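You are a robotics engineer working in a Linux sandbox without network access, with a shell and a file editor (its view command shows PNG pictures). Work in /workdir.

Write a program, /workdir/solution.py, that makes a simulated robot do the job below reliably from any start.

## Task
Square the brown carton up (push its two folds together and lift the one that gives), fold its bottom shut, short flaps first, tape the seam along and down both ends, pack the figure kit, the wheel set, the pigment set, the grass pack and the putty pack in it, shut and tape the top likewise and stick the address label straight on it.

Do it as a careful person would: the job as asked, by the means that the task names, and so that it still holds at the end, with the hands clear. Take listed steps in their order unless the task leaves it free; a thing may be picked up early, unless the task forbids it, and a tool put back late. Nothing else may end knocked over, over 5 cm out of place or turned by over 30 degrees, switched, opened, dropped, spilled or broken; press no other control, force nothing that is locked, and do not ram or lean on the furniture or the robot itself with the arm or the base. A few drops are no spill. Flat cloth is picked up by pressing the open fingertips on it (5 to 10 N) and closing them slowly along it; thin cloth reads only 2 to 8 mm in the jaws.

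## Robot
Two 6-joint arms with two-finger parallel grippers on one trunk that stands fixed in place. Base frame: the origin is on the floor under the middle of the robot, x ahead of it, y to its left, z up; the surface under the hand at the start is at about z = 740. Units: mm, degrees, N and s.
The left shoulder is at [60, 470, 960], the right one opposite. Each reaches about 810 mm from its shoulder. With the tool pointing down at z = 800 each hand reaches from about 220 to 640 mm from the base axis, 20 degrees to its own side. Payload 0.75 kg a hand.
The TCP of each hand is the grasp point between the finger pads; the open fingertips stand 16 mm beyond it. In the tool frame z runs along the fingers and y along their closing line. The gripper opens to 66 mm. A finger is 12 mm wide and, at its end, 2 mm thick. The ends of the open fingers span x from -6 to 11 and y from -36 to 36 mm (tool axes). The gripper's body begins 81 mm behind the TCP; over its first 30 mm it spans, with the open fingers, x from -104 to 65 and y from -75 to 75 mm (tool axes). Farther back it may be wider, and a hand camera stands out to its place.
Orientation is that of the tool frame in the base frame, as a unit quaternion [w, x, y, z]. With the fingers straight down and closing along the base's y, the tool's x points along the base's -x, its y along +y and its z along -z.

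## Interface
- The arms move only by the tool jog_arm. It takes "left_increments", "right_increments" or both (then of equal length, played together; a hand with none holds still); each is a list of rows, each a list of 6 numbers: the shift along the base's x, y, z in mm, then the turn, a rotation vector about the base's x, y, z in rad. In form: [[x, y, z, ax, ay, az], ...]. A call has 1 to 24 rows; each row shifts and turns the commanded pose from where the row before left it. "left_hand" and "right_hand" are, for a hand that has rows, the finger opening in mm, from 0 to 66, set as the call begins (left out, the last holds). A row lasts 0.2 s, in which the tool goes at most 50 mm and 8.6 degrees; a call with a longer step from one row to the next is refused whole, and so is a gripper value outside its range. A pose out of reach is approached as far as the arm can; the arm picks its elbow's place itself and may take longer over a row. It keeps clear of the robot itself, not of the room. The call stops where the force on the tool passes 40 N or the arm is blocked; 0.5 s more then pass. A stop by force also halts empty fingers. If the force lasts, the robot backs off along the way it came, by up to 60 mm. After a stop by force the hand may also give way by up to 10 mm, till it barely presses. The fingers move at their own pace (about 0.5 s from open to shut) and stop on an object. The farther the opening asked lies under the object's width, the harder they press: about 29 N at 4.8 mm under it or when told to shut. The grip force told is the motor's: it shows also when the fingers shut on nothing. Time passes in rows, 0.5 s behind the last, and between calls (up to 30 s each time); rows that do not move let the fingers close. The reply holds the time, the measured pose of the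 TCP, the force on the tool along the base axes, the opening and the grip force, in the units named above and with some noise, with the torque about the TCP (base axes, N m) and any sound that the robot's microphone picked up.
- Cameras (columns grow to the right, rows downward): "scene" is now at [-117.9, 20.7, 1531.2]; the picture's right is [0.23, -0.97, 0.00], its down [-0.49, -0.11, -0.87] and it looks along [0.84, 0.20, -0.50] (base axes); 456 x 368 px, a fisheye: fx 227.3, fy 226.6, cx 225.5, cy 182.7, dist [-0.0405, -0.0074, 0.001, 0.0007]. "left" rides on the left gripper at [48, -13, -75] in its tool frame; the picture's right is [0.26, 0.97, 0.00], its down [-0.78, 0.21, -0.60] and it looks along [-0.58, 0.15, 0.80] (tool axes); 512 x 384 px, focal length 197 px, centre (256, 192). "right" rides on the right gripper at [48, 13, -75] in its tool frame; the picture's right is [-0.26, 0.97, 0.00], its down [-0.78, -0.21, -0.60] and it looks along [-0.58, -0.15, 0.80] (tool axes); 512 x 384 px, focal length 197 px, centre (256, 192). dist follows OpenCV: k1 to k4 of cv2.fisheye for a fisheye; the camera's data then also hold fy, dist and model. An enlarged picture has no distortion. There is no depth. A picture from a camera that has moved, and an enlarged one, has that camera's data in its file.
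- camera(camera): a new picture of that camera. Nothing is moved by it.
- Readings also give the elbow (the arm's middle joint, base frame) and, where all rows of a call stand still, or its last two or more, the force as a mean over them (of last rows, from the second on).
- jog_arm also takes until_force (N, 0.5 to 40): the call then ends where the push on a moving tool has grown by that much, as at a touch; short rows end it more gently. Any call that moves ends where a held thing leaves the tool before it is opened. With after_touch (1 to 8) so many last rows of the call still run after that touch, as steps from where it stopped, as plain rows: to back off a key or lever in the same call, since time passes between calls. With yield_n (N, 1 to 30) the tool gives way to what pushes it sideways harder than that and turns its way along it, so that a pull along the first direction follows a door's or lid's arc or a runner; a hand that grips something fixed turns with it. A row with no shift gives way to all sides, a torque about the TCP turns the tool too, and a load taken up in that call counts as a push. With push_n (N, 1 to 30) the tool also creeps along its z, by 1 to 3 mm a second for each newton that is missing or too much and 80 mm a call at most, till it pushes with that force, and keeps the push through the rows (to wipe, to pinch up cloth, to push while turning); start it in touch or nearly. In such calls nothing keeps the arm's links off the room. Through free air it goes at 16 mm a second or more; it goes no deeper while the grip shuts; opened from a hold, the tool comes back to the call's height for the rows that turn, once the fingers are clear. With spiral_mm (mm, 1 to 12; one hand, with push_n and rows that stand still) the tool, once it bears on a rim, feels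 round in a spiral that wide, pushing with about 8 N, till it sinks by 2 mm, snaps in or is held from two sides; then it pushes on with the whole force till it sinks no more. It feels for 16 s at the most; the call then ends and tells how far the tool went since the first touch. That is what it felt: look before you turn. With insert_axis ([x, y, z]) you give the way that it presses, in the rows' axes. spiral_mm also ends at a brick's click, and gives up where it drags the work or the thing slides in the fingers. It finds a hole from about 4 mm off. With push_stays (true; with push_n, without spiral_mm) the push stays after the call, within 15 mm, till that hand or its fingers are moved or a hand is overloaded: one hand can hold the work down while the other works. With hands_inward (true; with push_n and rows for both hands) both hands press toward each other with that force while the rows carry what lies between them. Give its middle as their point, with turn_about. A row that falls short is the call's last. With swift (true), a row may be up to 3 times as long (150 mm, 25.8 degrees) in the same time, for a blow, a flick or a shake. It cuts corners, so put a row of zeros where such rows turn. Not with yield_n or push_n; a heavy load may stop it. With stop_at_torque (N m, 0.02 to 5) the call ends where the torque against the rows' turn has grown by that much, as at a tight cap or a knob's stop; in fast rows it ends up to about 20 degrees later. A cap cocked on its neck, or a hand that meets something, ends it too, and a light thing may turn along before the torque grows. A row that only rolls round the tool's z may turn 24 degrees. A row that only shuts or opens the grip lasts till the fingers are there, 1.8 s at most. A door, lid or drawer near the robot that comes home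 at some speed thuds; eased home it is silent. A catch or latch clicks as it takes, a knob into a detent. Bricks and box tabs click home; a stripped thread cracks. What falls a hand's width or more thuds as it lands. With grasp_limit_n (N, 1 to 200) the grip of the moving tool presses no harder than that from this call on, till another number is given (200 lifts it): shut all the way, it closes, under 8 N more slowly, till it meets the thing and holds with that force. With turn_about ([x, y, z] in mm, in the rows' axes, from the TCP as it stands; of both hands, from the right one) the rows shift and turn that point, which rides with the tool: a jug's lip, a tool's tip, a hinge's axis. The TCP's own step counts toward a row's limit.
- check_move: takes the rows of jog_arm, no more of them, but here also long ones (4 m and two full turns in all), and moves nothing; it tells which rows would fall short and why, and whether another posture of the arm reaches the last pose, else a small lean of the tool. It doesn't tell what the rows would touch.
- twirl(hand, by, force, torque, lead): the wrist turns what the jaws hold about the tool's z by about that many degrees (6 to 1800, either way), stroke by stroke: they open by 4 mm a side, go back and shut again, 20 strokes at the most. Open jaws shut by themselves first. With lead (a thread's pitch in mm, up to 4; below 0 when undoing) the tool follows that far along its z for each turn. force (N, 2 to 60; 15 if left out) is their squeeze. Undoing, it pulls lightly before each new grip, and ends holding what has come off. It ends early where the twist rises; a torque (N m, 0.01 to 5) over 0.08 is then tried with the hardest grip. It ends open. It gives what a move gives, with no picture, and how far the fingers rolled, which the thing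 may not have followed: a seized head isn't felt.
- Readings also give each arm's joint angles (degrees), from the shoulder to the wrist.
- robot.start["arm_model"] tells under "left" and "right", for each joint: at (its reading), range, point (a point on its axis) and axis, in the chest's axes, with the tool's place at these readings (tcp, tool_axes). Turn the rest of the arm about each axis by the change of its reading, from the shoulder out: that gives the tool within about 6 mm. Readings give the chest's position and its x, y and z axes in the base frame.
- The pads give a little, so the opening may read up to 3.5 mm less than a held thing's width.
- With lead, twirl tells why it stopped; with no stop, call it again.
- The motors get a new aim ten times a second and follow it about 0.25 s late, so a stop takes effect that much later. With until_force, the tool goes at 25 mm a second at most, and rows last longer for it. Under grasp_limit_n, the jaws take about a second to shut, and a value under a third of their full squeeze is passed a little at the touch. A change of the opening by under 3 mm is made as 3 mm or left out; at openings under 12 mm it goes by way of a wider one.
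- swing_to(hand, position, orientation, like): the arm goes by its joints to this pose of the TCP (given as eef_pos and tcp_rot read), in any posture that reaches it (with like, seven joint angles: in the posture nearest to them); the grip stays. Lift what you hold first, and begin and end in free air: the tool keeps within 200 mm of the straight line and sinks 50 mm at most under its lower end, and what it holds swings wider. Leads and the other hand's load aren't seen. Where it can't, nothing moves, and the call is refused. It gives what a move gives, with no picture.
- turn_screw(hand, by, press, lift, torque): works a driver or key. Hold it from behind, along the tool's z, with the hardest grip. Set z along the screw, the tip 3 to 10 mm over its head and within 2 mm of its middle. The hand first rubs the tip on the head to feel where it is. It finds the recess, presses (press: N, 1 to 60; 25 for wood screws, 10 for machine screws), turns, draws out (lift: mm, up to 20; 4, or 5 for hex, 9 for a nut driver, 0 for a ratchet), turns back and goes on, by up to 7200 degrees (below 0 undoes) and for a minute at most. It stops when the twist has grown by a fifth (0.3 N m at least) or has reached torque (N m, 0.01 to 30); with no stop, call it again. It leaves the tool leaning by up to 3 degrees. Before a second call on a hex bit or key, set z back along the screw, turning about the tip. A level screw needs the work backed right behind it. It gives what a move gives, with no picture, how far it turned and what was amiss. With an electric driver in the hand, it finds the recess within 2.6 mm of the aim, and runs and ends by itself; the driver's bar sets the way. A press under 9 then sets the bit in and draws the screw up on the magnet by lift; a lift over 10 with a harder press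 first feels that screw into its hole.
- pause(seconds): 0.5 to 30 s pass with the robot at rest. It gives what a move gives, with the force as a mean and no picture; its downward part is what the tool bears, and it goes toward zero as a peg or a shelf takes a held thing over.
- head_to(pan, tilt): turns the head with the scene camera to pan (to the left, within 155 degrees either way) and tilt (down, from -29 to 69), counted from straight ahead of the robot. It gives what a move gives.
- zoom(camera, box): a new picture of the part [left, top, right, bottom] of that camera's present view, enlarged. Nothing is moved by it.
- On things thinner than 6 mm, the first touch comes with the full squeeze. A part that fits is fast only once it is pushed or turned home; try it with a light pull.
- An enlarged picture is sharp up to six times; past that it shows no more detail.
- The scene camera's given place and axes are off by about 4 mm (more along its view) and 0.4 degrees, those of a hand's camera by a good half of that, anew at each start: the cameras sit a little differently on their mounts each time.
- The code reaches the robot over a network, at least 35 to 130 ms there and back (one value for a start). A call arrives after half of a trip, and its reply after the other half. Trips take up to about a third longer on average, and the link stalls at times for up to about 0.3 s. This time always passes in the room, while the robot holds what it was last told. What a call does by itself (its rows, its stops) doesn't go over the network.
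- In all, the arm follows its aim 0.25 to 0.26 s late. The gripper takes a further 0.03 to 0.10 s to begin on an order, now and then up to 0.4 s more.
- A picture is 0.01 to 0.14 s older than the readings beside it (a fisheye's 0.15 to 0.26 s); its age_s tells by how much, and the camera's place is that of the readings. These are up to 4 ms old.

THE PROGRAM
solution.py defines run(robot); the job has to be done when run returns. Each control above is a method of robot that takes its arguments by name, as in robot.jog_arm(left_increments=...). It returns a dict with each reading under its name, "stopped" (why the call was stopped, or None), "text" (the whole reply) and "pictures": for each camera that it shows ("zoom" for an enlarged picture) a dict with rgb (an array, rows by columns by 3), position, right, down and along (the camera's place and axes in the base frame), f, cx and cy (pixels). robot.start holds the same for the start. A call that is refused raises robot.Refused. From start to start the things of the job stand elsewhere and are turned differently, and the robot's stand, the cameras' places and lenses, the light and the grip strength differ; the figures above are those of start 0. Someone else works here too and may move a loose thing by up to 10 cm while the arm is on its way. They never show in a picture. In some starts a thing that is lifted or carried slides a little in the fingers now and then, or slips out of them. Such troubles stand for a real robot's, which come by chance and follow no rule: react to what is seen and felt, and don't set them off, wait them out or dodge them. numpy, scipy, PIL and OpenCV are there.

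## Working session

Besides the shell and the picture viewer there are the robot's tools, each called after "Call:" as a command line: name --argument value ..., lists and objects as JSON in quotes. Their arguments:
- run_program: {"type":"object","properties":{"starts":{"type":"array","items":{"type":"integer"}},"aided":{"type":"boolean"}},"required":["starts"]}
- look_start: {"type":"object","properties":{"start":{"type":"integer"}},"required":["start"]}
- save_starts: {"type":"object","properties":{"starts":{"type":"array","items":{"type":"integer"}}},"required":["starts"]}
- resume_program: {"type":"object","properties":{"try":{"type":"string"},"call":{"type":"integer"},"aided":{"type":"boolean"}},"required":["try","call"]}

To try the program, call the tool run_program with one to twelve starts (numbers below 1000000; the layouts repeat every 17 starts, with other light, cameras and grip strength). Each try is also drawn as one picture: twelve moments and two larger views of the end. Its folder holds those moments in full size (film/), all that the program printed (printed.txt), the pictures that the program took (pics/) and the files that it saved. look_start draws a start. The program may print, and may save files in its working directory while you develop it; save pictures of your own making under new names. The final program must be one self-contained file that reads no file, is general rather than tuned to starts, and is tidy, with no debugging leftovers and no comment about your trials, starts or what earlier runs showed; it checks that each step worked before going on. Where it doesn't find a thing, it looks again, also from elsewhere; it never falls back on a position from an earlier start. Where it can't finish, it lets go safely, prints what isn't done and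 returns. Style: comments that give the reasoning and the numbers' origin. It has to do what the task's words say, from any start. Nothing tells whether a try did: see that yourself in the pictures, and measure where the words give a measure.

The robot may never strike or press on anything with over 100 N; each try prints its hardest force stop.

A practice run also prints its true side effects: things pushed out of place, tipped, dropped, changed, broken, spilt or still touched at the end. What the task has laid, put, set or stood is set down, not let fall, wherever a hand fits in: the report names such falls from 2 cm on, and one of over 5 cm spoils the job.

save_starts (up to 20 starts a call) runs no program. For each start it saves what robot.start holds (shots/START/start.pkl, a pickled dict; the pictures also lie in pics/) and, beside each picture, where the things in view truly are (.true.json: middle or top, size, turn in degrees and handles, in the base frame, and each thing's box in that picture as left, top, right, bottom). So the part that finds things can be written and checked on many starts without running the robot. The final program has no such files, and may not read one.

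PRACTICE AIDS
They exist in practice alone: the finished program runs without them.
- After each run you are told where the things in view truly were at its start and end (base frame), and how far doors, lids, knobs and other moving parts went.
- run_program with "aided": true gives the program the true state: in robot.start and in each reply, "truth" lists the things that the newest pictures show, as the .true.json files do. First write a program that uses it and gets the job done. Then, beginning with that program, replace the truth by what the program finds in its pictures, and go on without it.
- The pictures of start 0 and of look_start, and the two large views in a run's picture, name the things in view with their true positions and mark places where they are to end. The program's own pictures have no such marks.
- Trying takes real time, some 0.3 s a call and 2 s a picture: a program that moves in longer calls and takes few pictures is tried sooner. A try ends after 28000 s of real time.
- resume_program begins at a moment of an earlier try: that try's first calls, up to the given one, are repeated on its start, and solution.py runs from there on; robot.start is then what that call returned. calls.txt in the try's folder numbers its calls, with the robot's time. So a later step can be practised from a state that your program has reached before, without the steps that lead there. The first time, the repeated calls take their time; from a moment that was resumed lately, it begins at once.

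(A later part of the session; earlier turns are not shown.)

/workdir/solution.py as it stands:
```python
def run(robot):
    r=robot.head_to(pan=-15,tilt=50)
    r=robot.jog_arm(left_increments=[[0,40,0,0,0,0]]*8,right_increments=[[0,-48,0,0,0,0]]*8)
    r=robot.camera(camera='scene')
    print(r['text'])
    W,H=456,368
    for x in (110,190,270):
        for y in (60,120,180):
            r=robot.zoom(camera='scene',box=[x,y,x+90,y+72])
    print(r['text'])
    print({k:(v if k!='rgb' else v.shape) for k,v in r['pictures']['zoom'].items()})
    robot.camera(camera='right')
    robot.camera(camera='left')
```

```bash
cd /workdir; ls -R runs/004_start0; cat runs/004_start0/calls.txt; cat runs/004_start0/printed.txt
```

```text
runs/004_start0:
calls.txt
film
film.png
pics
printed.txt
solution.py

runs/004_start0/film:
00_0s.png
01_0s.png
02_0s.png
03_4s.png
04_4s.png
05_4s.png
06_4s.png
07_4s.png
08_4s.png
09_5s.png
10_5s.png
11_5s.png

runs/004_start0/pics:
000_left.json
000_left.png
000_right.json
000_right.png
000_scene.json
000_scene.png
003_scene.json
003_scene.png
004_zoom.json
004_zoom.png
005_zoom.json
005_zoom.png
006_zoom.json
006_zoom.png
007_zoom.json
007_zoom.png
008_zoom.json
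008_zoom.png
009_zoom.json
009_zoom.png
010_zoom.json
010_zoom.png
011_zoom.json
011_zoom.png
012_zoom.json
012_zoom.png
013_right.json
013_right.png
014_left.json
014_left.png
1 1.4 s head_to
2 3.6 s jog_arm
3 3.7 s camera
4 3.9 s zoom
5 4.0 s zoom
6 4.1 s zoom
7 4.2 s zoom
8 4.3 s zoom
9 4.5 s zoom
10 4.6 s zoom
11 4.7 s zoom
12 4.8 s zoom
13 5.0 s camera
14 5.1 s camera
taken
3.86 times; it has an f, cx and cy of its own
{'position': array([-132. ,  -20.2, 1501.1]), 'right': array([-0.26  , -0.9656,  0.    ]), 'down': array([-0.7403,  0.1993, -0.642 ]), 'along': array([ 0.6199, -0.1669, -0.7667]), 'f': 878.2, 'cx': -174.8, 'cy': 71.0, 'age_s': 0.208, 'rgb': (456, 456, 3)}
```

View /workdir/runs/004_start0/film.png

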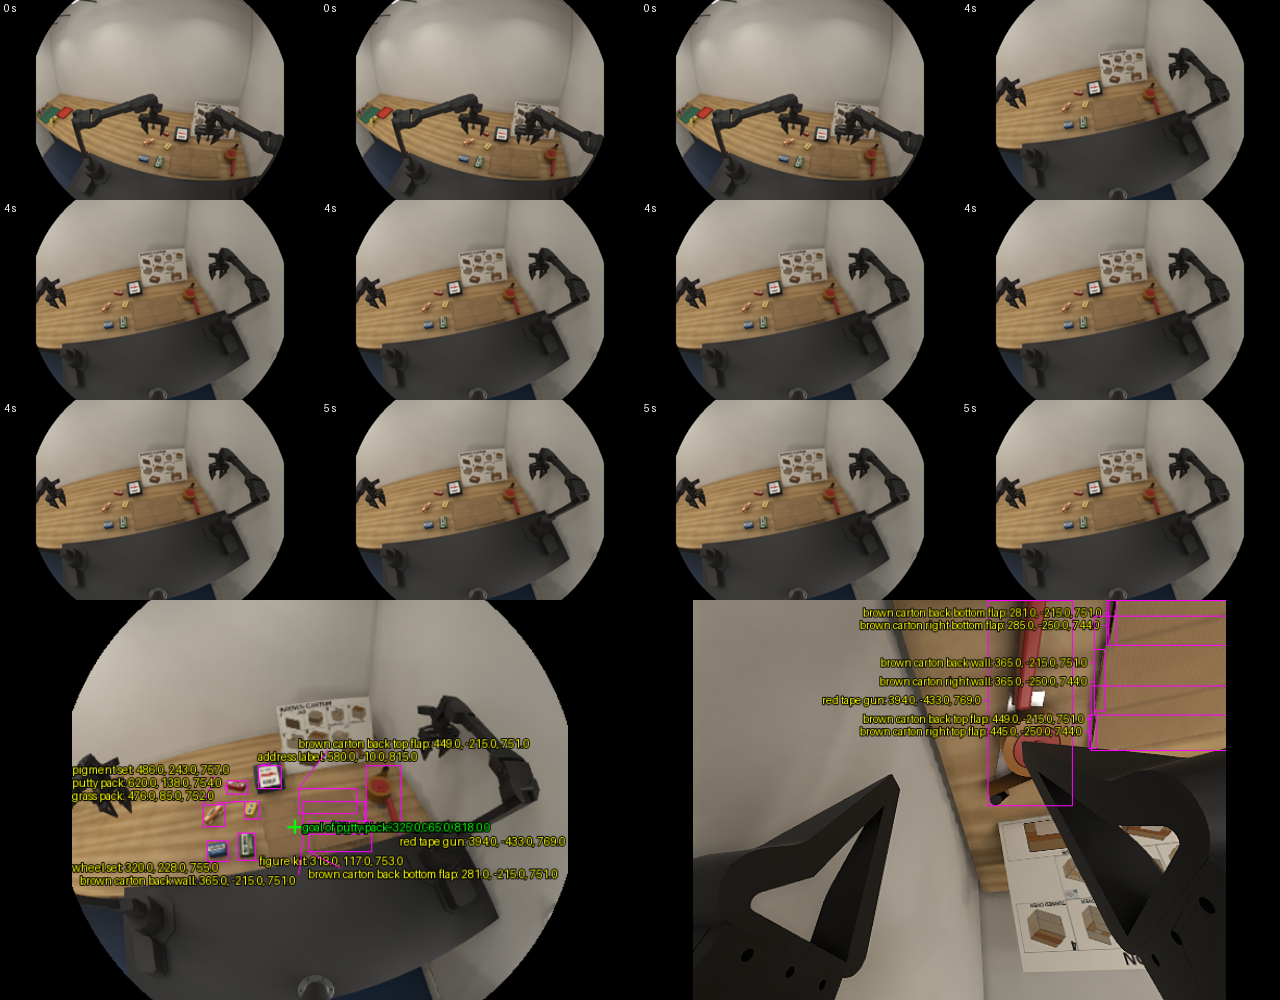

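```bash
cd /workdir; mkdir -p v; cat > mos.py <<'E'
import sys
from PIL import Image, ImageDraw
def mos(files,out,cols=3,w=None):
    ims=[Image.open(f).convert('RGB') for f in files]
    if w: ims=[i.resize((w,int(i.height*w/i.width)),Image.LANCZOS) for i in ims]
    W=max(i.width for i in ims);H=max(i.height for i in ims)
    rows=(len(ims)+cols-1)//cols
    M=Image.new('RGB',(W*cols,H*rows))
    d=ImageDraw.Draw(M)
    for k,i in enumerate(ims):
        M.paste(i,((k%cols)*W,(k//cols)*H))
        d.text(((k%cols)*W+3,(k//cols)*H+3),files[k].split('/')[-1][:-4],fill=(0,255,255))
    M.save(out)
if __name__=='__main__':
    mos(sys.argv[4:],sys.argv[1],int(sys.argv[2]),int(sys.argv[3]) or None)
E
P=runs/004_start0/pics; python3 mos.py v/a.png 3 0 $P/004_zoom.png $P/007_zoom.png $P/010_zoom.png $P/005_zoom.png $P/008_zoom.png $P/011_zoom.png $P/006_zoom.png $P/009_zoom.png $P/012_zoom.png
```

```text
(no output)
```

View /workdir/v/a.png

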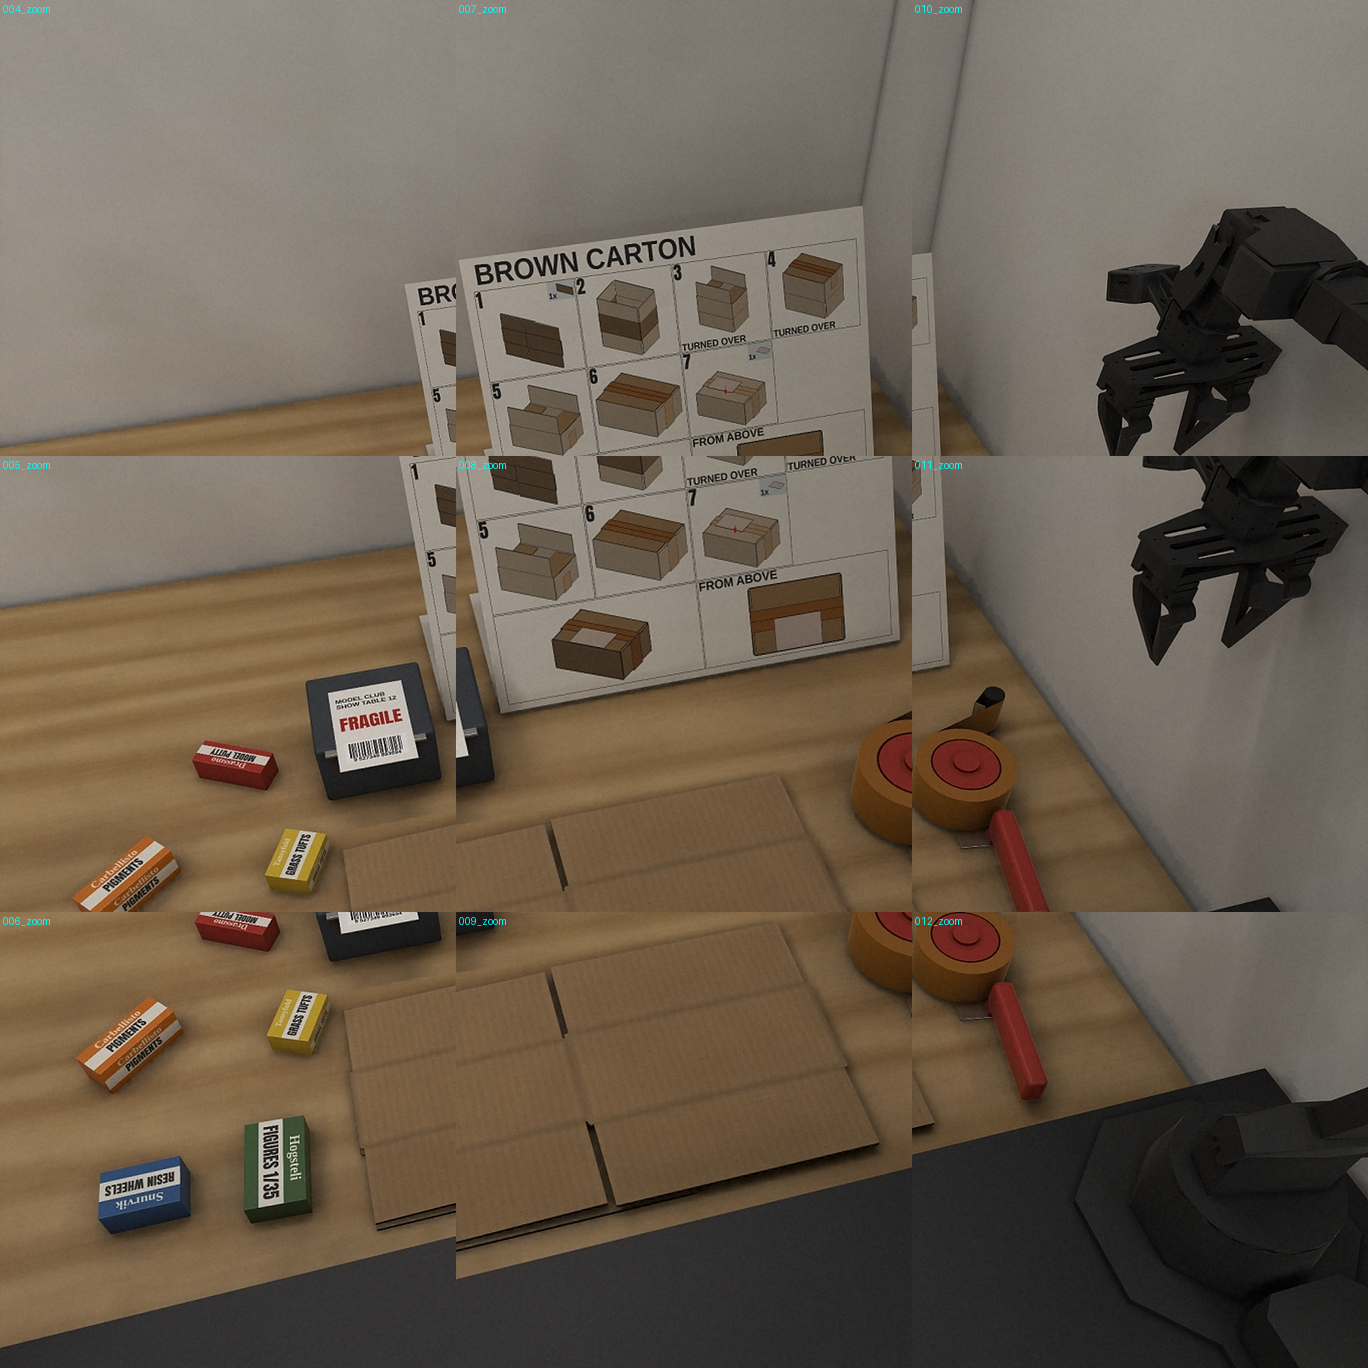

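```bash
cd /workdir; cat > lib0.py <<'E'
import numpy as np, cv2
from scipy.spatial.transform import Rotation as Rot
def A(*x): return np.array(x,float)
def unit(v):
    v=np.asarray(v,float); return v/np.linalg.norm(v)
def q2R(q): return Rot.from_quat([q[1],q[2],q[3],q[0]]).as_matrix()
def R2q(R):
    q=Rot.from_matrix(R).as_quat(); return [q[3],q[0],q[1],q[2]]
def frame(z,y):
    z=unit(z); y=np.asarray(y,float); y=unit(y-z*(y@z)); return np.column_stack([np.cross(y,z),y,z])
class B:
    def __init__(s,robot):
        s.robot=robot; s.r=robot.start
        s.cmd={h:(np.array(s.r[h+'_eef_pos']),q2R(s.r[h+'_tcp_rot'])) for h in('left','right')}
    def go(s,h,p,R=None,v=40,grip=None,**kw):
        p0,R0=s.cmd[h]; p=np.array(p,float); R=R0 if R is None else R
        w=Rot.from_matrix(R@R0.T).as_rotvec()
        n=int(max(1,np.ceil(np.linalg.norm(p-p0)/v),np.ceil(np.linalg.norm(w)/0.14)))
        row=list((p-p0)/n)+list(w/n)
        while n>0:
            k=min(n,24); n-=k
            a={h+'_increments':[row]*k}
            if grip is not None: a[h+'_hand']=grip
            s.r=s.robot.jog_arm(**a,**kw)
            if s.r['stopped']: print('stopped',s.r['stopped']); break
        s.cmd[h]=(p,R)
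        Rm=q2R(s.r[h+'_tcp_rot'])
        print(h,'cmd',p.round(1),'err',(np.array(s.r[h+'_eef_pos'])-p).round(1),np.degrees(Rot.from_matrix(Rm@R.T).as_rotvec()).round(1),'F',s.r[h+'_wrist_force'],s.r[h+'_joint angles'])
        return s.r
    def zoom_at(s,cam,P,size):
        pic=s.robot.camera(camera=cam)['pictures'][cam]
        u,v=project(pic,P)
        return s.robot.zoom(camera=cam,box=[int(u-size/2),int(v-size/2),int(u+size/2),int(v+size/2)])
def project(pic,P):
    d=np.asarray(P,float)-pic['position']
    x,y,z=d@pic['right'],d@pic['down'],d@pic['along']
    if pic.get('model')=='fisheye':
        r=np.hypot(x,y); t=np.arctan2(r,z); k=pic['dist']
        td=t*(1+k[0]*t**2+k[1]*t**4+k[2]*t**6+k[3]*t**8)
        return np.stack([pic['cx']+pic['f']*td*x/r,pic['cy']+pic['fy']*td*y/r],-1)
    return np.stack([pic['cx']+pic['f']*x/z,pic['cy']+pic['f']*y/z],-1)
E
cat lib0.py > solution.py; cat >> solution.py <<'E'
def run(robot):
    b=B(robot)
    robot.head_to(pan=-15,tilt=50)
    D=frame([0,0,-1],[0,1,0])
    b.go('left',[320,400,1050])
    b.go('right',[480,-330,950],D)
    r=robot.camera(camera='right')
    print(r['text']); print(r['truth'])
    b.go('right',[330,-430,900],D)
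    r=robot.camera(camera='right')
    robot.zoom(camera='right',box=[160,0,350,190])
    b.go('right',[420,-430,870],D)
    r=robot.camera(camera='right')
    robot.zoom(camera='right',box=[160,0,350,190])
    b.go('right',[520,-430,850],D)
    r=robot.camera(camera='right')
    robot.zoom(camera='right',box=[160,0,350,190])
    b.go('right',[520,-430,950],D)
    b.go('right',[480,-300,850],frame([0,-1,-0.8],[1,0,0]))
    r=robot.camera(camera='right')
    robot.zoom(camera='right',box=[160,0,350,190])
    b.go('right',[480,-300,1000],D)
    b.go('right',[400,-600,1050],D)
    for P in ([680,-230,930],[680,-330,930],[660,-230,850],[660,-330,850],[650,-260,780],[650,-370,780]):
        b.zoom_at('scene',P,56)
    b.zoom_at('scene',[590,-10,800],56)
    b.zoom_at('scene',[470,-440,770],56)
    b.go('left',[520,0,930],D)
    robot.camera(camera='left')
    robot.zoom(camera='left',box=[160,0,350,190])
E
```

```text
(no output)
```

Call:
run_program --starts '[0]' --aided true

```text
start 0: the program ran to its end; ended at 26 s after 38 calls; force stops 1, the hardest at 40 N; side effects: none; picture: runs/005_start0/film.png
truly, at the start (base frame, mm): brown carton middle [365.0, -65.0, 742.0], turned -90.0 degrees; figure kit middle [318.0, 117.0, 753.0], turned 177.0 degrees; brown carton inside top [325.0, -65.0, 818.0], turned -90.0 degrees; wheel set middle [320.0, 228.0, 755.0], turned 90.0 degrees; pigment set middle [486.0, 243.0, 757.0], turned -48.0 degrees; grass pack middle [476.0, 85.0, 752.0], turned -24.0 degrees; putty pack middle [620.0, 138.0, 754.0], turned 61.0 degrees; address label middle [580.0, -10.0, 815.0], turned -90.0 degrees; brown carton back bottom flap middle [281.0, -215.0, 751.0], turned to 0.0 degrees (shut 90.0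, open 0.0); brown carton back wall middle [365.0, -215.0, 751.0], turned to 178.0 degrees (shut 90.0, open 0.0); brown carton front bottom flap middle [281.0, -65.0, 742.0], turned to 0.0 degrees (shut 90.0, open 0.0); brown carton left bottom flap middle [285.0, -30.0, 748.0], turned to 0.0 degrees (shut 90.0, open 0.0); brown carton left wall middle [365.0, -30.0, 748.0], turned to 2.0 degrees (shut 90.0, open 0.0); brown carton back top flap middle [449.0, -215.0, 751.0], turned to 0.0 degrees (shut 90.0, open 0.0); brown carton front top flap middle [449.0, -65.0, 742.0], turned to 0.0 degrees (shut 90.0, open 0.0); brown carton left top flap middle [445.0, -30.0, 748.0], turned to 0.0 degrees (shut 90.0, open 0.0)
truly, at the end (base frame, mm): brown carton middle [365.0, -65.0, 742.0], turned -90.0 degrees; figure kit middle [318.0, 117.0, 753.0], turned 177.0 degrees; brown carton inside top [325.0, -65.0, 818.0], turned -90.0 degrees; wheel set middle [320.0, 228.0, 755.0], turned 90.0 degrees; pigment set middle [486.0, 243.0, 757.0], turned -48.0 degrees; grass pack middle [476.0, 85.0, 752.0], turned -24.0 degrees; putty pack middle [620.0, 138.0, 754.0], turned 61.0 degrees; address label middle [580.0, -10.0, 815.0], turned -90.0 degrees; label feeder middle [606.0, -10.0, 777.0], turned -90.0 degrees; brown carton left top flap middle [445.0, -30.0, 748.0], turned to 0.0 degrees (shut 90.0, open 0.0); brown carton front top flap middle [449.0, -65.0, 742.0], turned to 0.0 degrees (shut 90.0, open 0.0); brown carton left wall middle [365.0, -30.0, 748.0], turned to 2.0 degrees (shut 90.0, open 0.0); red tape gun middle [394.0, -433.0, 769.0], turned -10.0 degrees; brown carton left bottom flap middle [285.0, -30.0, 748.0], turned to 0.0 degrees (shut 90.0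, open 0.0); brown carton front bottom flap middle [281.0, -65.0, 742.0], turned to 0.0 degrees (shut 90.0, open 0.0); brown carton back top flap middle [449.0, -215.0, 751.0], turned to 0.0 degrees (shut 90.0, open 0.0)
truly, parts that move: brown carton back bottom flap turns from 90 (shut) to 0 (open) degrees: 0 at the start, 0 to 0 on the way, 0 at the end; brown carton back wall turns from 90 (shut) to 0 (open) degrees: 178 at the start, 178 to 178 on the way, 178 at the end; brown carton front bottom flap turns from 90 (shut) to 0 (open) degrees: 0 at the start, 0 to 0 on the way, 0 at the end; brown carton left bottom flap turns from 90 (shut) to 0 (open) degrees: 0 at the start, 0 to 0 on the way, 0 at the end; brown carton left wall turns from 90 (shut) to 0 (open) degrees: 2 at the start, 2 to 2 on the way, 2 at the end; brown carton back top flap turns from 90 (shut) to 0 (open) degrees: 0 at the start, 0 to 0 on the way, 0 at the end; brown carton front top flap turns from 90 (shut) to 0 (open) degrees: 0 at the start, 0 to 0 on the way, 0 at the end; brown carton left top flap turns from 90 (shut) to 0 (open) degrees: 0 at the start, 0 to 0 on the way, 0 at the end
1.0]], 'moves': 'turns', 'axis': [0.0, 1.0, 0.0], 'pivot': [411.0, -215.0, 751.0], 'now': 0.0, 'shut_open': [90.0, 0.0]}, {'name': 'brown carton back wall', 'centre': [365.0, -215.0, 751.0], 'moves': 'turns', 'axis': [-1.0, 0.0, 0.0], 'pivot': [365.0, -325.0, 749.0], 'now': 178.0, 'shut_open': [90.0, 0.0]}, {'name': 'carton leaflet', 'centre': [734.0, -300.0, 873.0], 'size': [420.0, 193.0, 265.0], 'yaw': -90.0, 'tilt': 0, 'foot_top_z': [740.0, 1005.0]}, {'name': 'brown carton back bottom flap', 'centre': [281.0, -215.0, 751.0], 'handles': [[251.0, -251.0, 751.0]], 'moves': 'turns', 'axis': [0.0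, -1.0, 0.0], 'pivot': [319.0, -215.0, 751.0], 'now': 0.0, 'shut_open': [90.0, 0.0]}, {'name': 'brown carton front top flap', 'centre': [449.0, -65.0, 742.0], 'handles': [[479.0, -65.0, 742.0]], 'moves': 'turns', 'axis': [0.0, -1.0, 0.0], 'pivot': [411.0, -65.0, 742.0], 'now': 0.0, 'shut_open': [90.0, 0.0]}, {'name': 'brown carton left top flap', 'centre': [445.0, -30.0, 748.0], 'handles': [[475.0, -30.0, 748.0]], 'moves': 'turns', 'axis': [0.0, 1.0, -0.03], 'pivot': [407.0, -30.0, 748.0], 'now': 0.0, 'shut_open': [90.0, 0.0]}, {'name': 'brown carton left wall', 'centre': [365.0, -30.0, 748.0], 'moves': 'turns', 'axis': [-1.0, 0.0, 0.0], 'pivot': [365.0, -105.0, 749.0], 'now': 2.0, 'shut_open': [90.0, 0.0]}]
right cmd [ 330. -430.  900.] err [0.1 1.  2.8] [0.5 0.6 0.1] F [9.1, 1.5, -0.8] [8.2, -7.0, 0.0, 129.7, 0.6, 57.8, 7.7]
right cmd [ 420. -430.  870.] err [-6.9  0.1  2.3] [0.5 0.7 0.2] F [-8.5, -0.7, 1.1] [6.2, 10.2, 0.0, 114.8, 0.7, 55.6, 5.6]
right cmd [ 520. -430.  850.] err [-5.7  1.4  1.6] [0.6 0.3 0.1] F [-10.7, -0.9, 0.6] [4.9, 28.3, 0.0, 90.5, 0.7, 61.6, 4.4]
right cmd [ 520. -430.  950.] err [ -3.4   0.6 -12. ] [0.5 1.9 0.2] F [1.8, 0.2, -5.4] [4.8, 23.5, 0.0, 80.8, 0.7, 77.6, 4.4]
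right cmd [ 480. -300.  850.] err [-3.1 -1.4  1.4] [-1.   0.2  1.1] F [-9.9, -9.5, 2.6] [38.2, 48.3, 0.0, 69.9, -39.3, 97.7, 134.6]
right cmd [ 480. -300. 1000.] err [-2.  -1.2 -7.6] [ 0.1  0.7 -0.2] F [-4.9, -1.4, -4.1] [21.8, 19.2, 0.0, 76.9, 0.4, 84.6, 21.9]
stopped stopped in row 8 (right hand): the force on the tool passed its limit at 40 N (the readings are from after the stop); the commanded pose is now the measured one
right cmd [ 400. -600. 1050.] err [ 9.5 62.4 -9.2] [4.6 1.8 4.4] F [-1.2, -0.6, -0.4] [-13.1, 1.5, 0.0, 92.1, 3.9, 89.5, -17.7]
left cmd [520.   0. 930.] err [-39.   81.4  20.7] [0.3 0.5 0. ] F [-3.0, 3.1, 1.0] [42.7, 59.7, 0.0, 12.7, 0.2, 108.2, 42.7]
```

```bash
cd /workdir; cut -c1-260 runs/005_start0/printed.txt; P=runs/005_start0/pics; ls $P/*.png; python3 mos.py v/a.png 3 0 $(ls $P/*.png | sed -n 4,12p)
```

```text
left cmd [ 320.  400. 1050.] err [ 1.  -0.3  2.8] [-0.5  0.2  0.1] F [8.2, -2.4, 3.6] [15.1, -16.1, 0.0, 108.4, 0.0, 88.6, 14.9]
right cmd [ 480. -330.  950.] err [-5.8 -2.4  0.6] [ 0.   0.7 -0.1] F [-11.2, -3.7, -2.3] [18.3, 17.9, 0.0, 86.9, 0.2, 75.9, 18.2]
taken
[{'name': 'brown carton', 'centre': [365.0, -65.0, 742.0], 'size': [220.0, 91.0, 4.0], 'yaw': -90.0, 'tilt': 0, 'foot_top_z': [740.0, 743.0]}, {'name': 'figure kit', 'centre': [318.0, 117.0, 753.0], 'size': [84.0, 52.0, 26.0], 'yaw': 177.0, 'tilt': 0, 'foot_to
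right cmd [ 330. -430.  900.] err [0.1 1.  2.8] [0.5 0.6 0.1] F [9.1, 1.5, -0.8] [8.2, -7.0, 0.0, 129.7, 0.6, 57.8, 7.7]
right cmd [ 420. -430.  870.] err [-6.9  0.1  2.3] [0.5 0.7 0.2] F [-8.5, -0.7, 1.1] [6.2, 10.2, 0.0, 114.8, 0.7, 55.6, 5.6]
right cmd [ 520. -430.  850.] err [-5.7  1.4  1.6] [0.6 0.3 0.1] F [-10.7, -0.9, 0.6] [4.9, 28.3, 0.0, 90.5, 0.7, 61.6, 4.4]
right cmd [ 520. -430.  950.] err [ -3.4   0.6 -12. ] [0.5 1.9 0.2] F [1.8, 0.2, -5.4] [4.8, 23.5, 0.0, 80.8, 0.7, 77.6, 4.4]
right cmd [ 480. -300.  850.] err [-3.1 -1.4  1.4] [-1.   0.2  1.1] F [-9.9, -9.5, 2.6] [38.2, 48.3, 0.0, 69.9, -39.3, 97.7, 134.6]
right cmd [ 480. -300. 1000.] err [-2.  -1.2 -7.6] [ 0.1  0.7 -0.2] F [-4.9, -1.4, -4.1] [21.8, 19.2, 0.0, 76.9, 0.4, 84.6, 21.9]
stopped stopped in row 8 (right hand): the force on the tool passed its limit at 40 N (the readings are from after the stop); the commanded pose is now the measured one
right cmd [ 400. -600. 1050.] err [ 9.5 62.4 -9.2] [4.6 1.8 4.4] F [-1.2, -0.6, -0.4] [-13.1, 1.5, 0.0, 92.1, 3.9, 89.5, -17.7]
left cmd [520.   0. 930.] err [-39.   81.4  20.7] [0.3 0.5 0. ] F [-3.0, 3.1, 1.0] [42.7, 59.7, 0.0, 12.7, 0.2, 108.2, 42.7]
runs/005_start0/pics/000_left.png
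runs/005_start0/pics/000_right.png
runs/005_start0/pics/000_scene.png
runs/005_start0/pics/005_right.png
runs/005_start0/pics/007_right.png
runs/005_start0/pics/008_zoom.png
runs/005_start0/pics/010_right.png
runs/005_start0/pics/011_zoom.png
runs/005_start0/pics/013_right.png
runs/005_start0/pics/014_zoom.png
runs/005_start0/pics/018_right.png
runs/005_start0/pics/019_zoom.png
runs/005_start0/pics/023_scene.png
runs/005_start0/pics/024_zoom.png
runs/005_start0/pics/025_scene.png
runs/005_start0/pics/026_zoom.png
runs/005_start0/pics/027_scene.png
runs/005_start0/pics/028_zoom.png
runs/005_start0/pics/029_scene.png
runs/005_start0/pics/030_zoom.png
runs/005_start0/pics/031_scene.png
runs/005_start0/pics/032_zoom.png
runs/005_start0/pics/033_scene.png
runs/005_start0/pics/034_zoom.png
runs/005_start0/pics/035_scene.png
runs/005_start0/pics/036_zoom.png
runs/005_start0/pics/037_scene.png
runs/005_start0/pics/038_zoom.png
runs/005_start0/pics/040_left.png
runs/005_start0/pics/041_zoom.png
```

View /workdir/v/a.png

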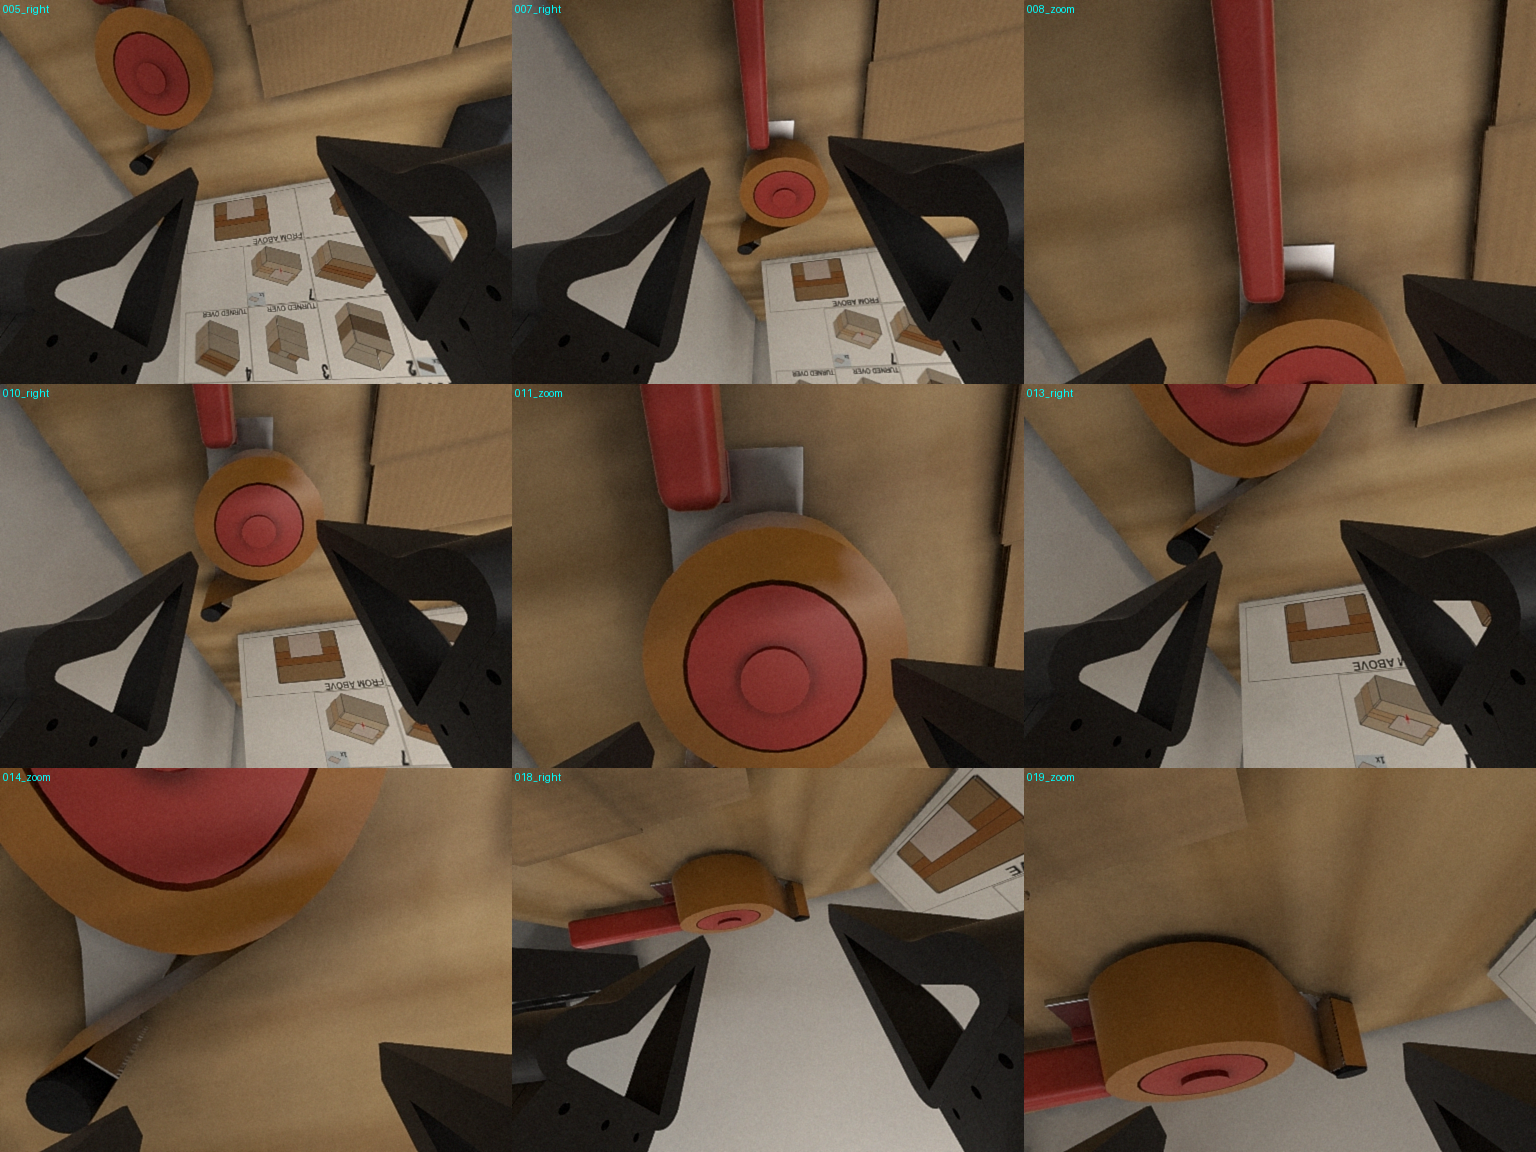

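```bash
cd /workdir; P=runs/005_start0/pics; python3 mos.py v/a.png 3 0 $P/024_zoom.png $P/026_zoom.png $P/028_zoom.png $P/030_zoom.png $P/032_zoom.png $P/034_zoom.png $P/036_zoom.png $P/038_zoom.png $P/040_left.png; python3 - <<'E'
import ast
L=open('/workdir/runs/005_start0/printed.txt').read().split('\n')
for t in ast.literal_eval(L[3]):
    if 'brown' not in t['name']: print(t)
E
```

```text
{'name': 'figure kit', 'centre': [318.0, 117.0, 753.0], 'size': [84.0, 52.0, 26.0], 'yaw': 177.0, 'tilt': 0, 'foot_top_z': [740.0, 766.0]}
{'name': 'wheel set', 'centre': [320.0, 228.0, 755.0], 'size': [66.0, 44.0, 30.0], 'yaw': 90.0, 'tilt': 0, 'foot_top_z': [740.0, 770.0]}
{'name': 'pigment set', 'centre': [486.0, 243.0, 757.0], 'size': [88.0, 34.0, 34.0], 'yaw': -48.0, 'tilt': 0, 'foot_top_z': [740.0, 774.0]}
{'name': 'grass pack', 'centre': [476.0, 85.0, 752.0], 'size': [58.0, 42.0, 24.0], 'yaw': -24.0, 'tilt': 0, 'foot_top_z': [740.0, 764.0]}
{'name': 'putty pack', 'centre': [620.0, 138.0, 754.0], 'size': [78.0, 30.0, 28.0], 'yaw': 61.0, 'tilt': 0, 'foot_top_z': [740.0, 768.0]}
{'name': 'address label', 'centre': [580.0, -10.0, 815.0], 'size': [76.0, 114.0, 0.0], 'yaw': -90.0, 'tilt': 0, 'foot_top_z': [814.0, 816.0]}
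{'name': 'red tape gun', 'centre': [394.0, -433.0, 769.0], 'size': [307.0, 125.0, 58.0], 'yaw': -10.0, 'tilt': 0, 'foot_top_z': [740.0, 798.0], 'handles': [[299.0, -434.0, 769.0]]}
{'name': 'carton leaflet', 'centre': [734.0, -300.0, 873.0], 'size': [420.0, 193.0, 265.0], 'yaw': -90.0, 'tilt': 0, 'foot_top_z': [740.0, 1005.0]}
```

View /workdir/v/a.png

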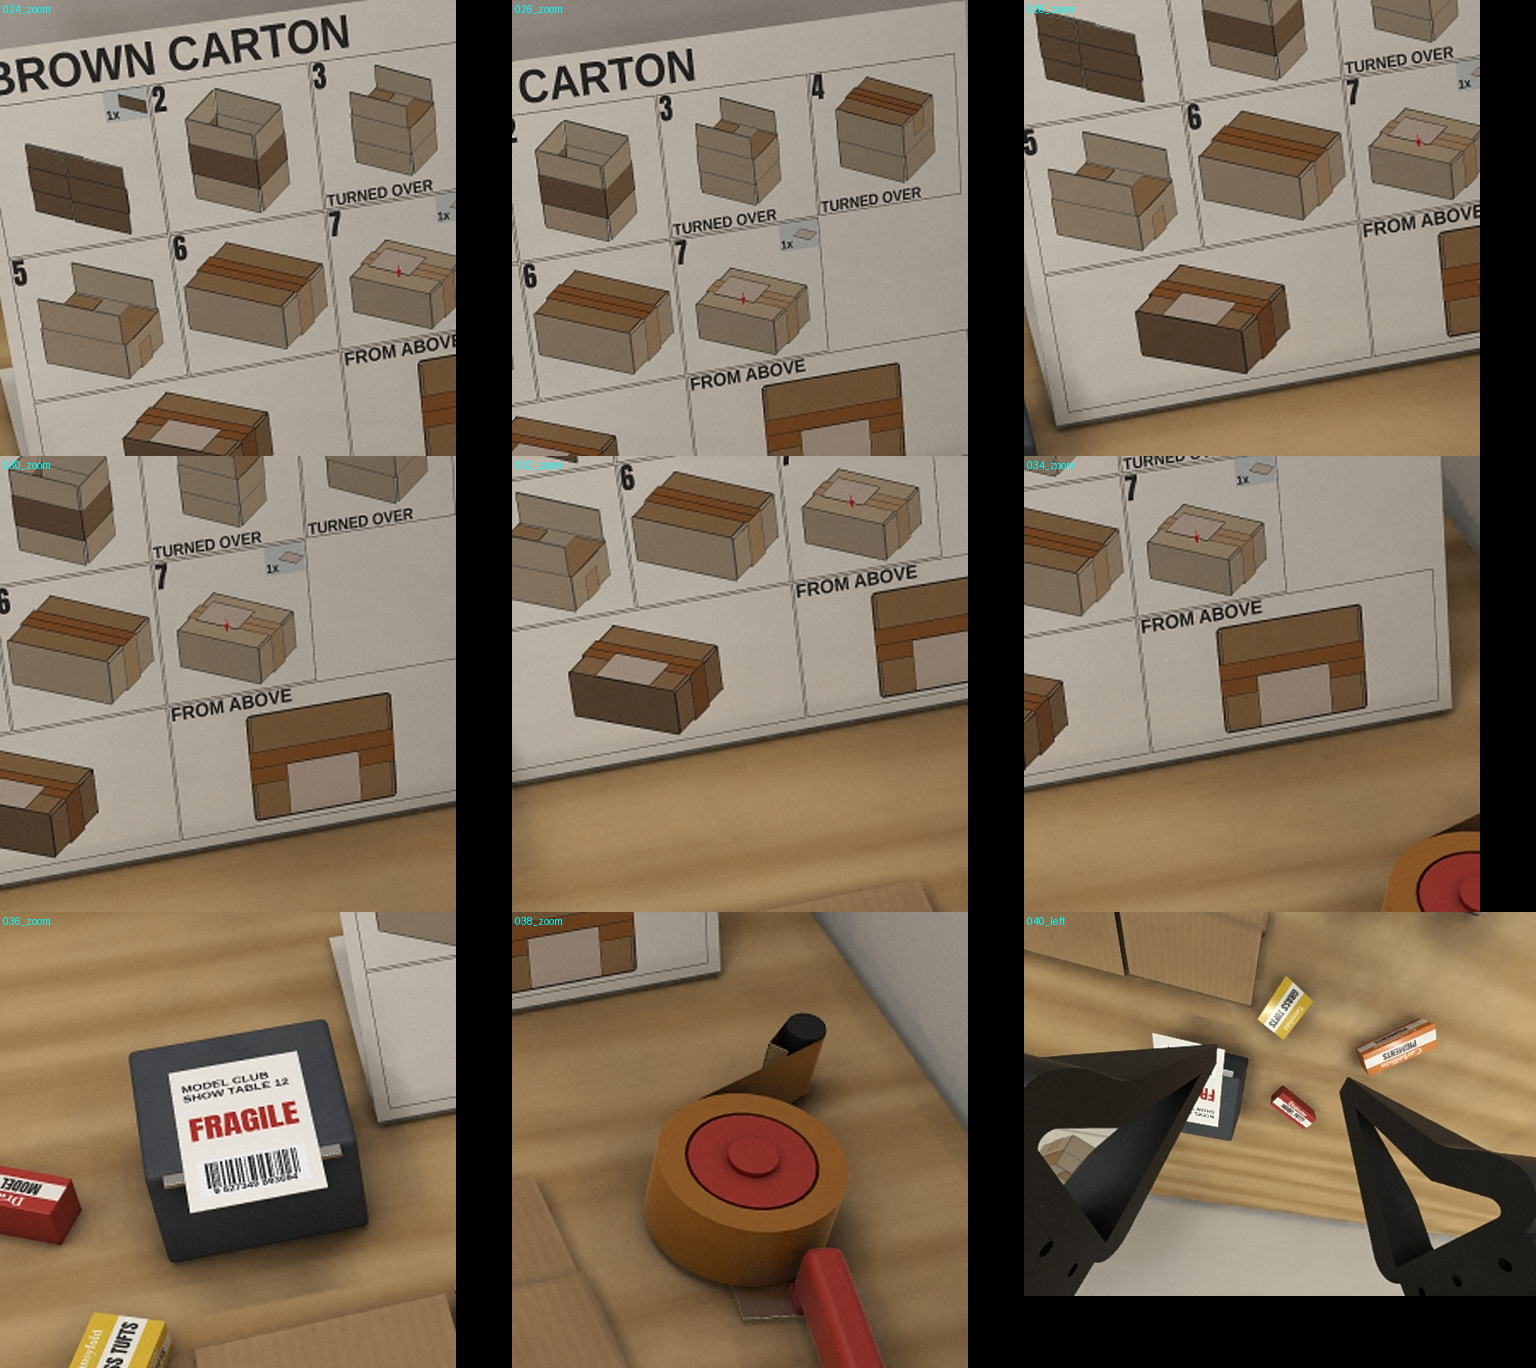

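```bash
cd /workdir
cat > lib0.py <<'E'
import numpy as np, cv2, json, pickle
from scipy.spatial.transform import Rotation as Rot
np.set_printoptions(precision=1,suppress=True,linewidth=200)
HANDS=('left','right')
def A(*x): return np.array(x,float)
X,Y,Z=np.eye(3)
def unit(v):
    v=np.asarray(v,float); return v/np.linalg.norm(v)
def q2R(q): return Rot.from_quat([q[1],q[2],q[3],q[0]]).as_matrix()
def R2q(R):
    q=Rot.from_matrix(R).as_quat(); return [q[3],q[0],q[1],q[2]]
def rot(ax,deg): return Rot.from_rotvec(unit(ax)*np.radians(deg)).as_matrix()
def sind(a): return np.sin(np.radians(a))
def cosd(a): return np.cos(np.radians(a))
def frame(z,y):
    z=unit(z); y=np.asarray(y,float); y=unit(y-z*(y@z)); return np.column_stack([np.cross(y,z),y,z])
def framex(z,x):
    z=unit(z); x=np.asarray(x,float); x=unit(x-z*(x@z)); return np.column_stack([x,np.cross(z,x),z])
def project(pic,P):
    d=np.asarray(P,float)-pic['position']
    x,y,z=d@pic['right'],d@pic['down'],d@pic['along']
    if pic.get('model')=='fisheye':
        r=np.hypot(x,y); t=np.arctan2(r,z); k=pic['dist']
        td=t*(1+k[0]*t**2+k[1]*t**4+k[2]*t**6+k[3]*t**8)
        return np.stack([pic['cx']+pic['f']*td*x/r,pic['cy']+pic['fy']*td*y/r],-1)
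    return np.stack([pic['cx']+pic['f']*x/z,pic['cy']+pic['f']*y/z],-1)
class B:
    def __init__(s,robot,state=None):
        s.robot=robot; s.r=robot.start; s.n=0; s.T={}; s.scene=None
        s.cmd={h:s.pose(h) for h in HANDS} if state is None else None
        if state: s.__dict__.update(state)
    def call(s,name,**kw):
        r=getattr(s.robot,name)(**kw); s.n+=1
        if 'left_eef_pos' in r: s.r=r
        for t in r.get('truth') or []: s.T[t['name']]=t
        if 'scene' in (r.get('pictures') or {}): s.scene={k:v for k,v in r['pictures']['scene'].items() if k!='rgb'}
        return r
    def ck(s,name):
        r={k:v for k,v in s.r.items() if k not in('pictures','truth')}
        d={k:v for k,v in s.__dict__.items() if k not in('robot','r')}; d['r']=r
        pickle.dump(d,open(f'ck_{name}.pkl','wb')); print('CK',name,s.n)
    def pose(s,h): return np.array(s.r[h+'_eef_pos'],float),q2R(s.r[h+'_tcp_rot'])
    def move(s,left=None,right=None,v=30,w=7,lg=None,rg=None,quiet=False,**kw):
        paths={h:p for h,p in(('left',left),('right',right)) if p is not None}
        paths={h:([p] if isinstance(p,tuple) else list(p)) for h,p in paths.items()}
        m=max(len(p) for p in paths.values())
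        rows={h:[] for h in paths}; cur={h:s.cmd[h] for h in paths}
        for i in range(m):
            seg={}; n=1
            for h,pl in paths.items():
                p,R=pl[min(i,len(pl)-1)]; p=np.array(p,float); R=cur[h][1] if R is None else R
                dw=Rot.from_matrix(R@cur[h][1].T).as_rotvec(); dp=p-cur[h][0]
                n=max(n,int(np.ceil(np.linalg.norm(dp)/v-1e-6)),int(np.ceil(np.degrees(np.linalg.norm(dw))/w-1e-6)))
                seg[h]=np.r_[dp,dw]; cur[h]=(p,R)
            for h in paths: rows[h]+=[list(seg[h]/n)]*n
        N=len(next(iter(rows.values()))); ok=True
        for i in range(0,N,24):
            a={h+'_increments':rows[h][i:i+24] for h in paths}
            if lg is not None: a['left_hand']=lg
            if rg is not None: a['right_hand']=rg
            r=s.call('jog_arm',**a,**kw)
            extra=[l for l in r['text'].split('\n') if not l.startswith(('left_','right_','time','chest','head'))]
            if extra: print('   >>',' | '.join(extra)[:400])
            if r['stopped']:
                ok=False; cur={h:s.pose(h) for h in paths}; break
        s.cmd.update(cur)
        if not quiet:
            for h in paths: s.show(h)
        return ok
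    def show(s,h):
        p,R=s.cmd[h]; pm,Rm=s.pose(h)
        print(s.n,h[0],p.round(),'e',pm-p,np.degrees(Rot.from_matrix(Rm@R.T).as_rotvec()),'F',np.round(s.r[h+'_wrist_force']),'o',s.r[h+'_opening'],'q',np.round(s.r[h+'_joint angles'])[[0,1,3,4,5,6]].astype(int))
    def grip(s,h,o,n=3,**kw):
        r=s.call('jog_arm',**{h+'_increments':[[0]*6]*n,h+'_hand':o},**kw); print(s.n,h[0],'grip',o,'->',r[h+'_opening'],r[h+'_finger_force'])
    def head(s,pan,tilt):
        s.call('head_to',pan=pan,tilt=tilt); s.call('camera',camera='scene')
    def zoom(s,P,size):
        u,v=project(s.scene,P); u=int(np.clip(u-size/2,0,456-size)); v=int(np.clip(v-size/2,0,368-size))
        return s.call('zoom',camera='scene',box=[u,v,u+size,v+size])
    def look(s,P,size=150,tag=''):
        r=s.zoom(P,size); s.tell(r,tag); return r
    def tell(s,r,tag=''):
        o=[]
        for t in r.get('truth') or []:
            n=t['name']
            if n=='brown carton': o.append(f"C{t['centre']} yaw{t['yaw']} tilt{t['tilt']}")
            elif 'now' in t: o.append(''.join(w[0] if w!='bottom' else 'B' for w in n.split()[2:])+f"={t['now']:.0f}")
            elif 'gun' in n: o.append(f"gun{t['centre']} {t['yaw']} {t['tilt']}")
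        print(s.n,'T',tag,' '.join(sorted(o)))
E
cat > mk.py <<'E'
#!/usr/bin/env python3
"""mk.py exp.py [run ckname]: build solution.py from lib + experiment, with an embedded checkpoint"""
import sys,base64,glob,pickle
src=open('lib0.py').read()
st='STATE=None\n'
if len(sys.argv)>2:
    f=glob.glob(f'runs/{sys.argv[2]}*/**/ck_{sys.argv[3]}.pkl',recursive=True)[0]
    b=open(f,'rb').read(); print(f,'call',pickle.loads(b)['n'])
    st=f'import base64\nSTATE=pickle.loads(base64.b64decode({base64.b64encode(b)!r}))\n'
open('solution.py','w').write(src+st+open(sys.argv[1]).read())
E
cat > e1.py <<'E'
def run(robot):
    b=B(robot,STATE)
    b.head(0,55)
    cam=b.scene['position']
    D=frame(-Z,Y)
    b.move(left=(A(320,400,1050),D))
    # gripper seen from its sides
    P=A(330,-130,1000); d=unit(P+A(0,80,0)-cam)
    z=unit(np.cross(Z,d)); w=np.cross(d,z)
    P=A(300,-30,1080); d=unit(P+A(0,-80,0)-cam); z=unit(np.cross(Z,d)); w=np.cross(d,z)
    for R,g in((framex(z,d),66),(framex(z,w),66),(framex(z,-w),0)):
        b.move(right=(P,R),rg=g)
        b.zoom(P-60*z,110)
    b.move(right=(A(365,-345,900),D),rg=66)
    c=A(365,-65,740)
    RL=framex(A(0,-sind(20),-cosd(20)),Y); RR=framex(A(0,sind(30),-cosd(30)),-Y)
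    def tip(p,R): return (p-16*R[:,2],R)
    b.move(left=tip(c+A(0,128,100),RL),right=tip(c+A(0,-280,100),RR))
    b.move(left=tip(c+A(0,128,20),RL),right=tip(c+A(0,-280,20),RR),v=20)
    for z in(10,5,0,-5):
        b.move(left=tip(c+A(0,128,z),RL),right=tip(c+A(0,-280,z),RR),v=5)
    b.look(c+A(0,-75,30),130)
    b.ck('a')
    for y in(10,20,25,30,35):
        b.move(left=tip(c+A(0,128-y,-5),RL),right=tip(c+A(0,-280+y,-5),RR),v=5)
        b.look(c+A(0,-75,30),130)
E
python3 mk.py e1.py
```

```text
(no output)
```

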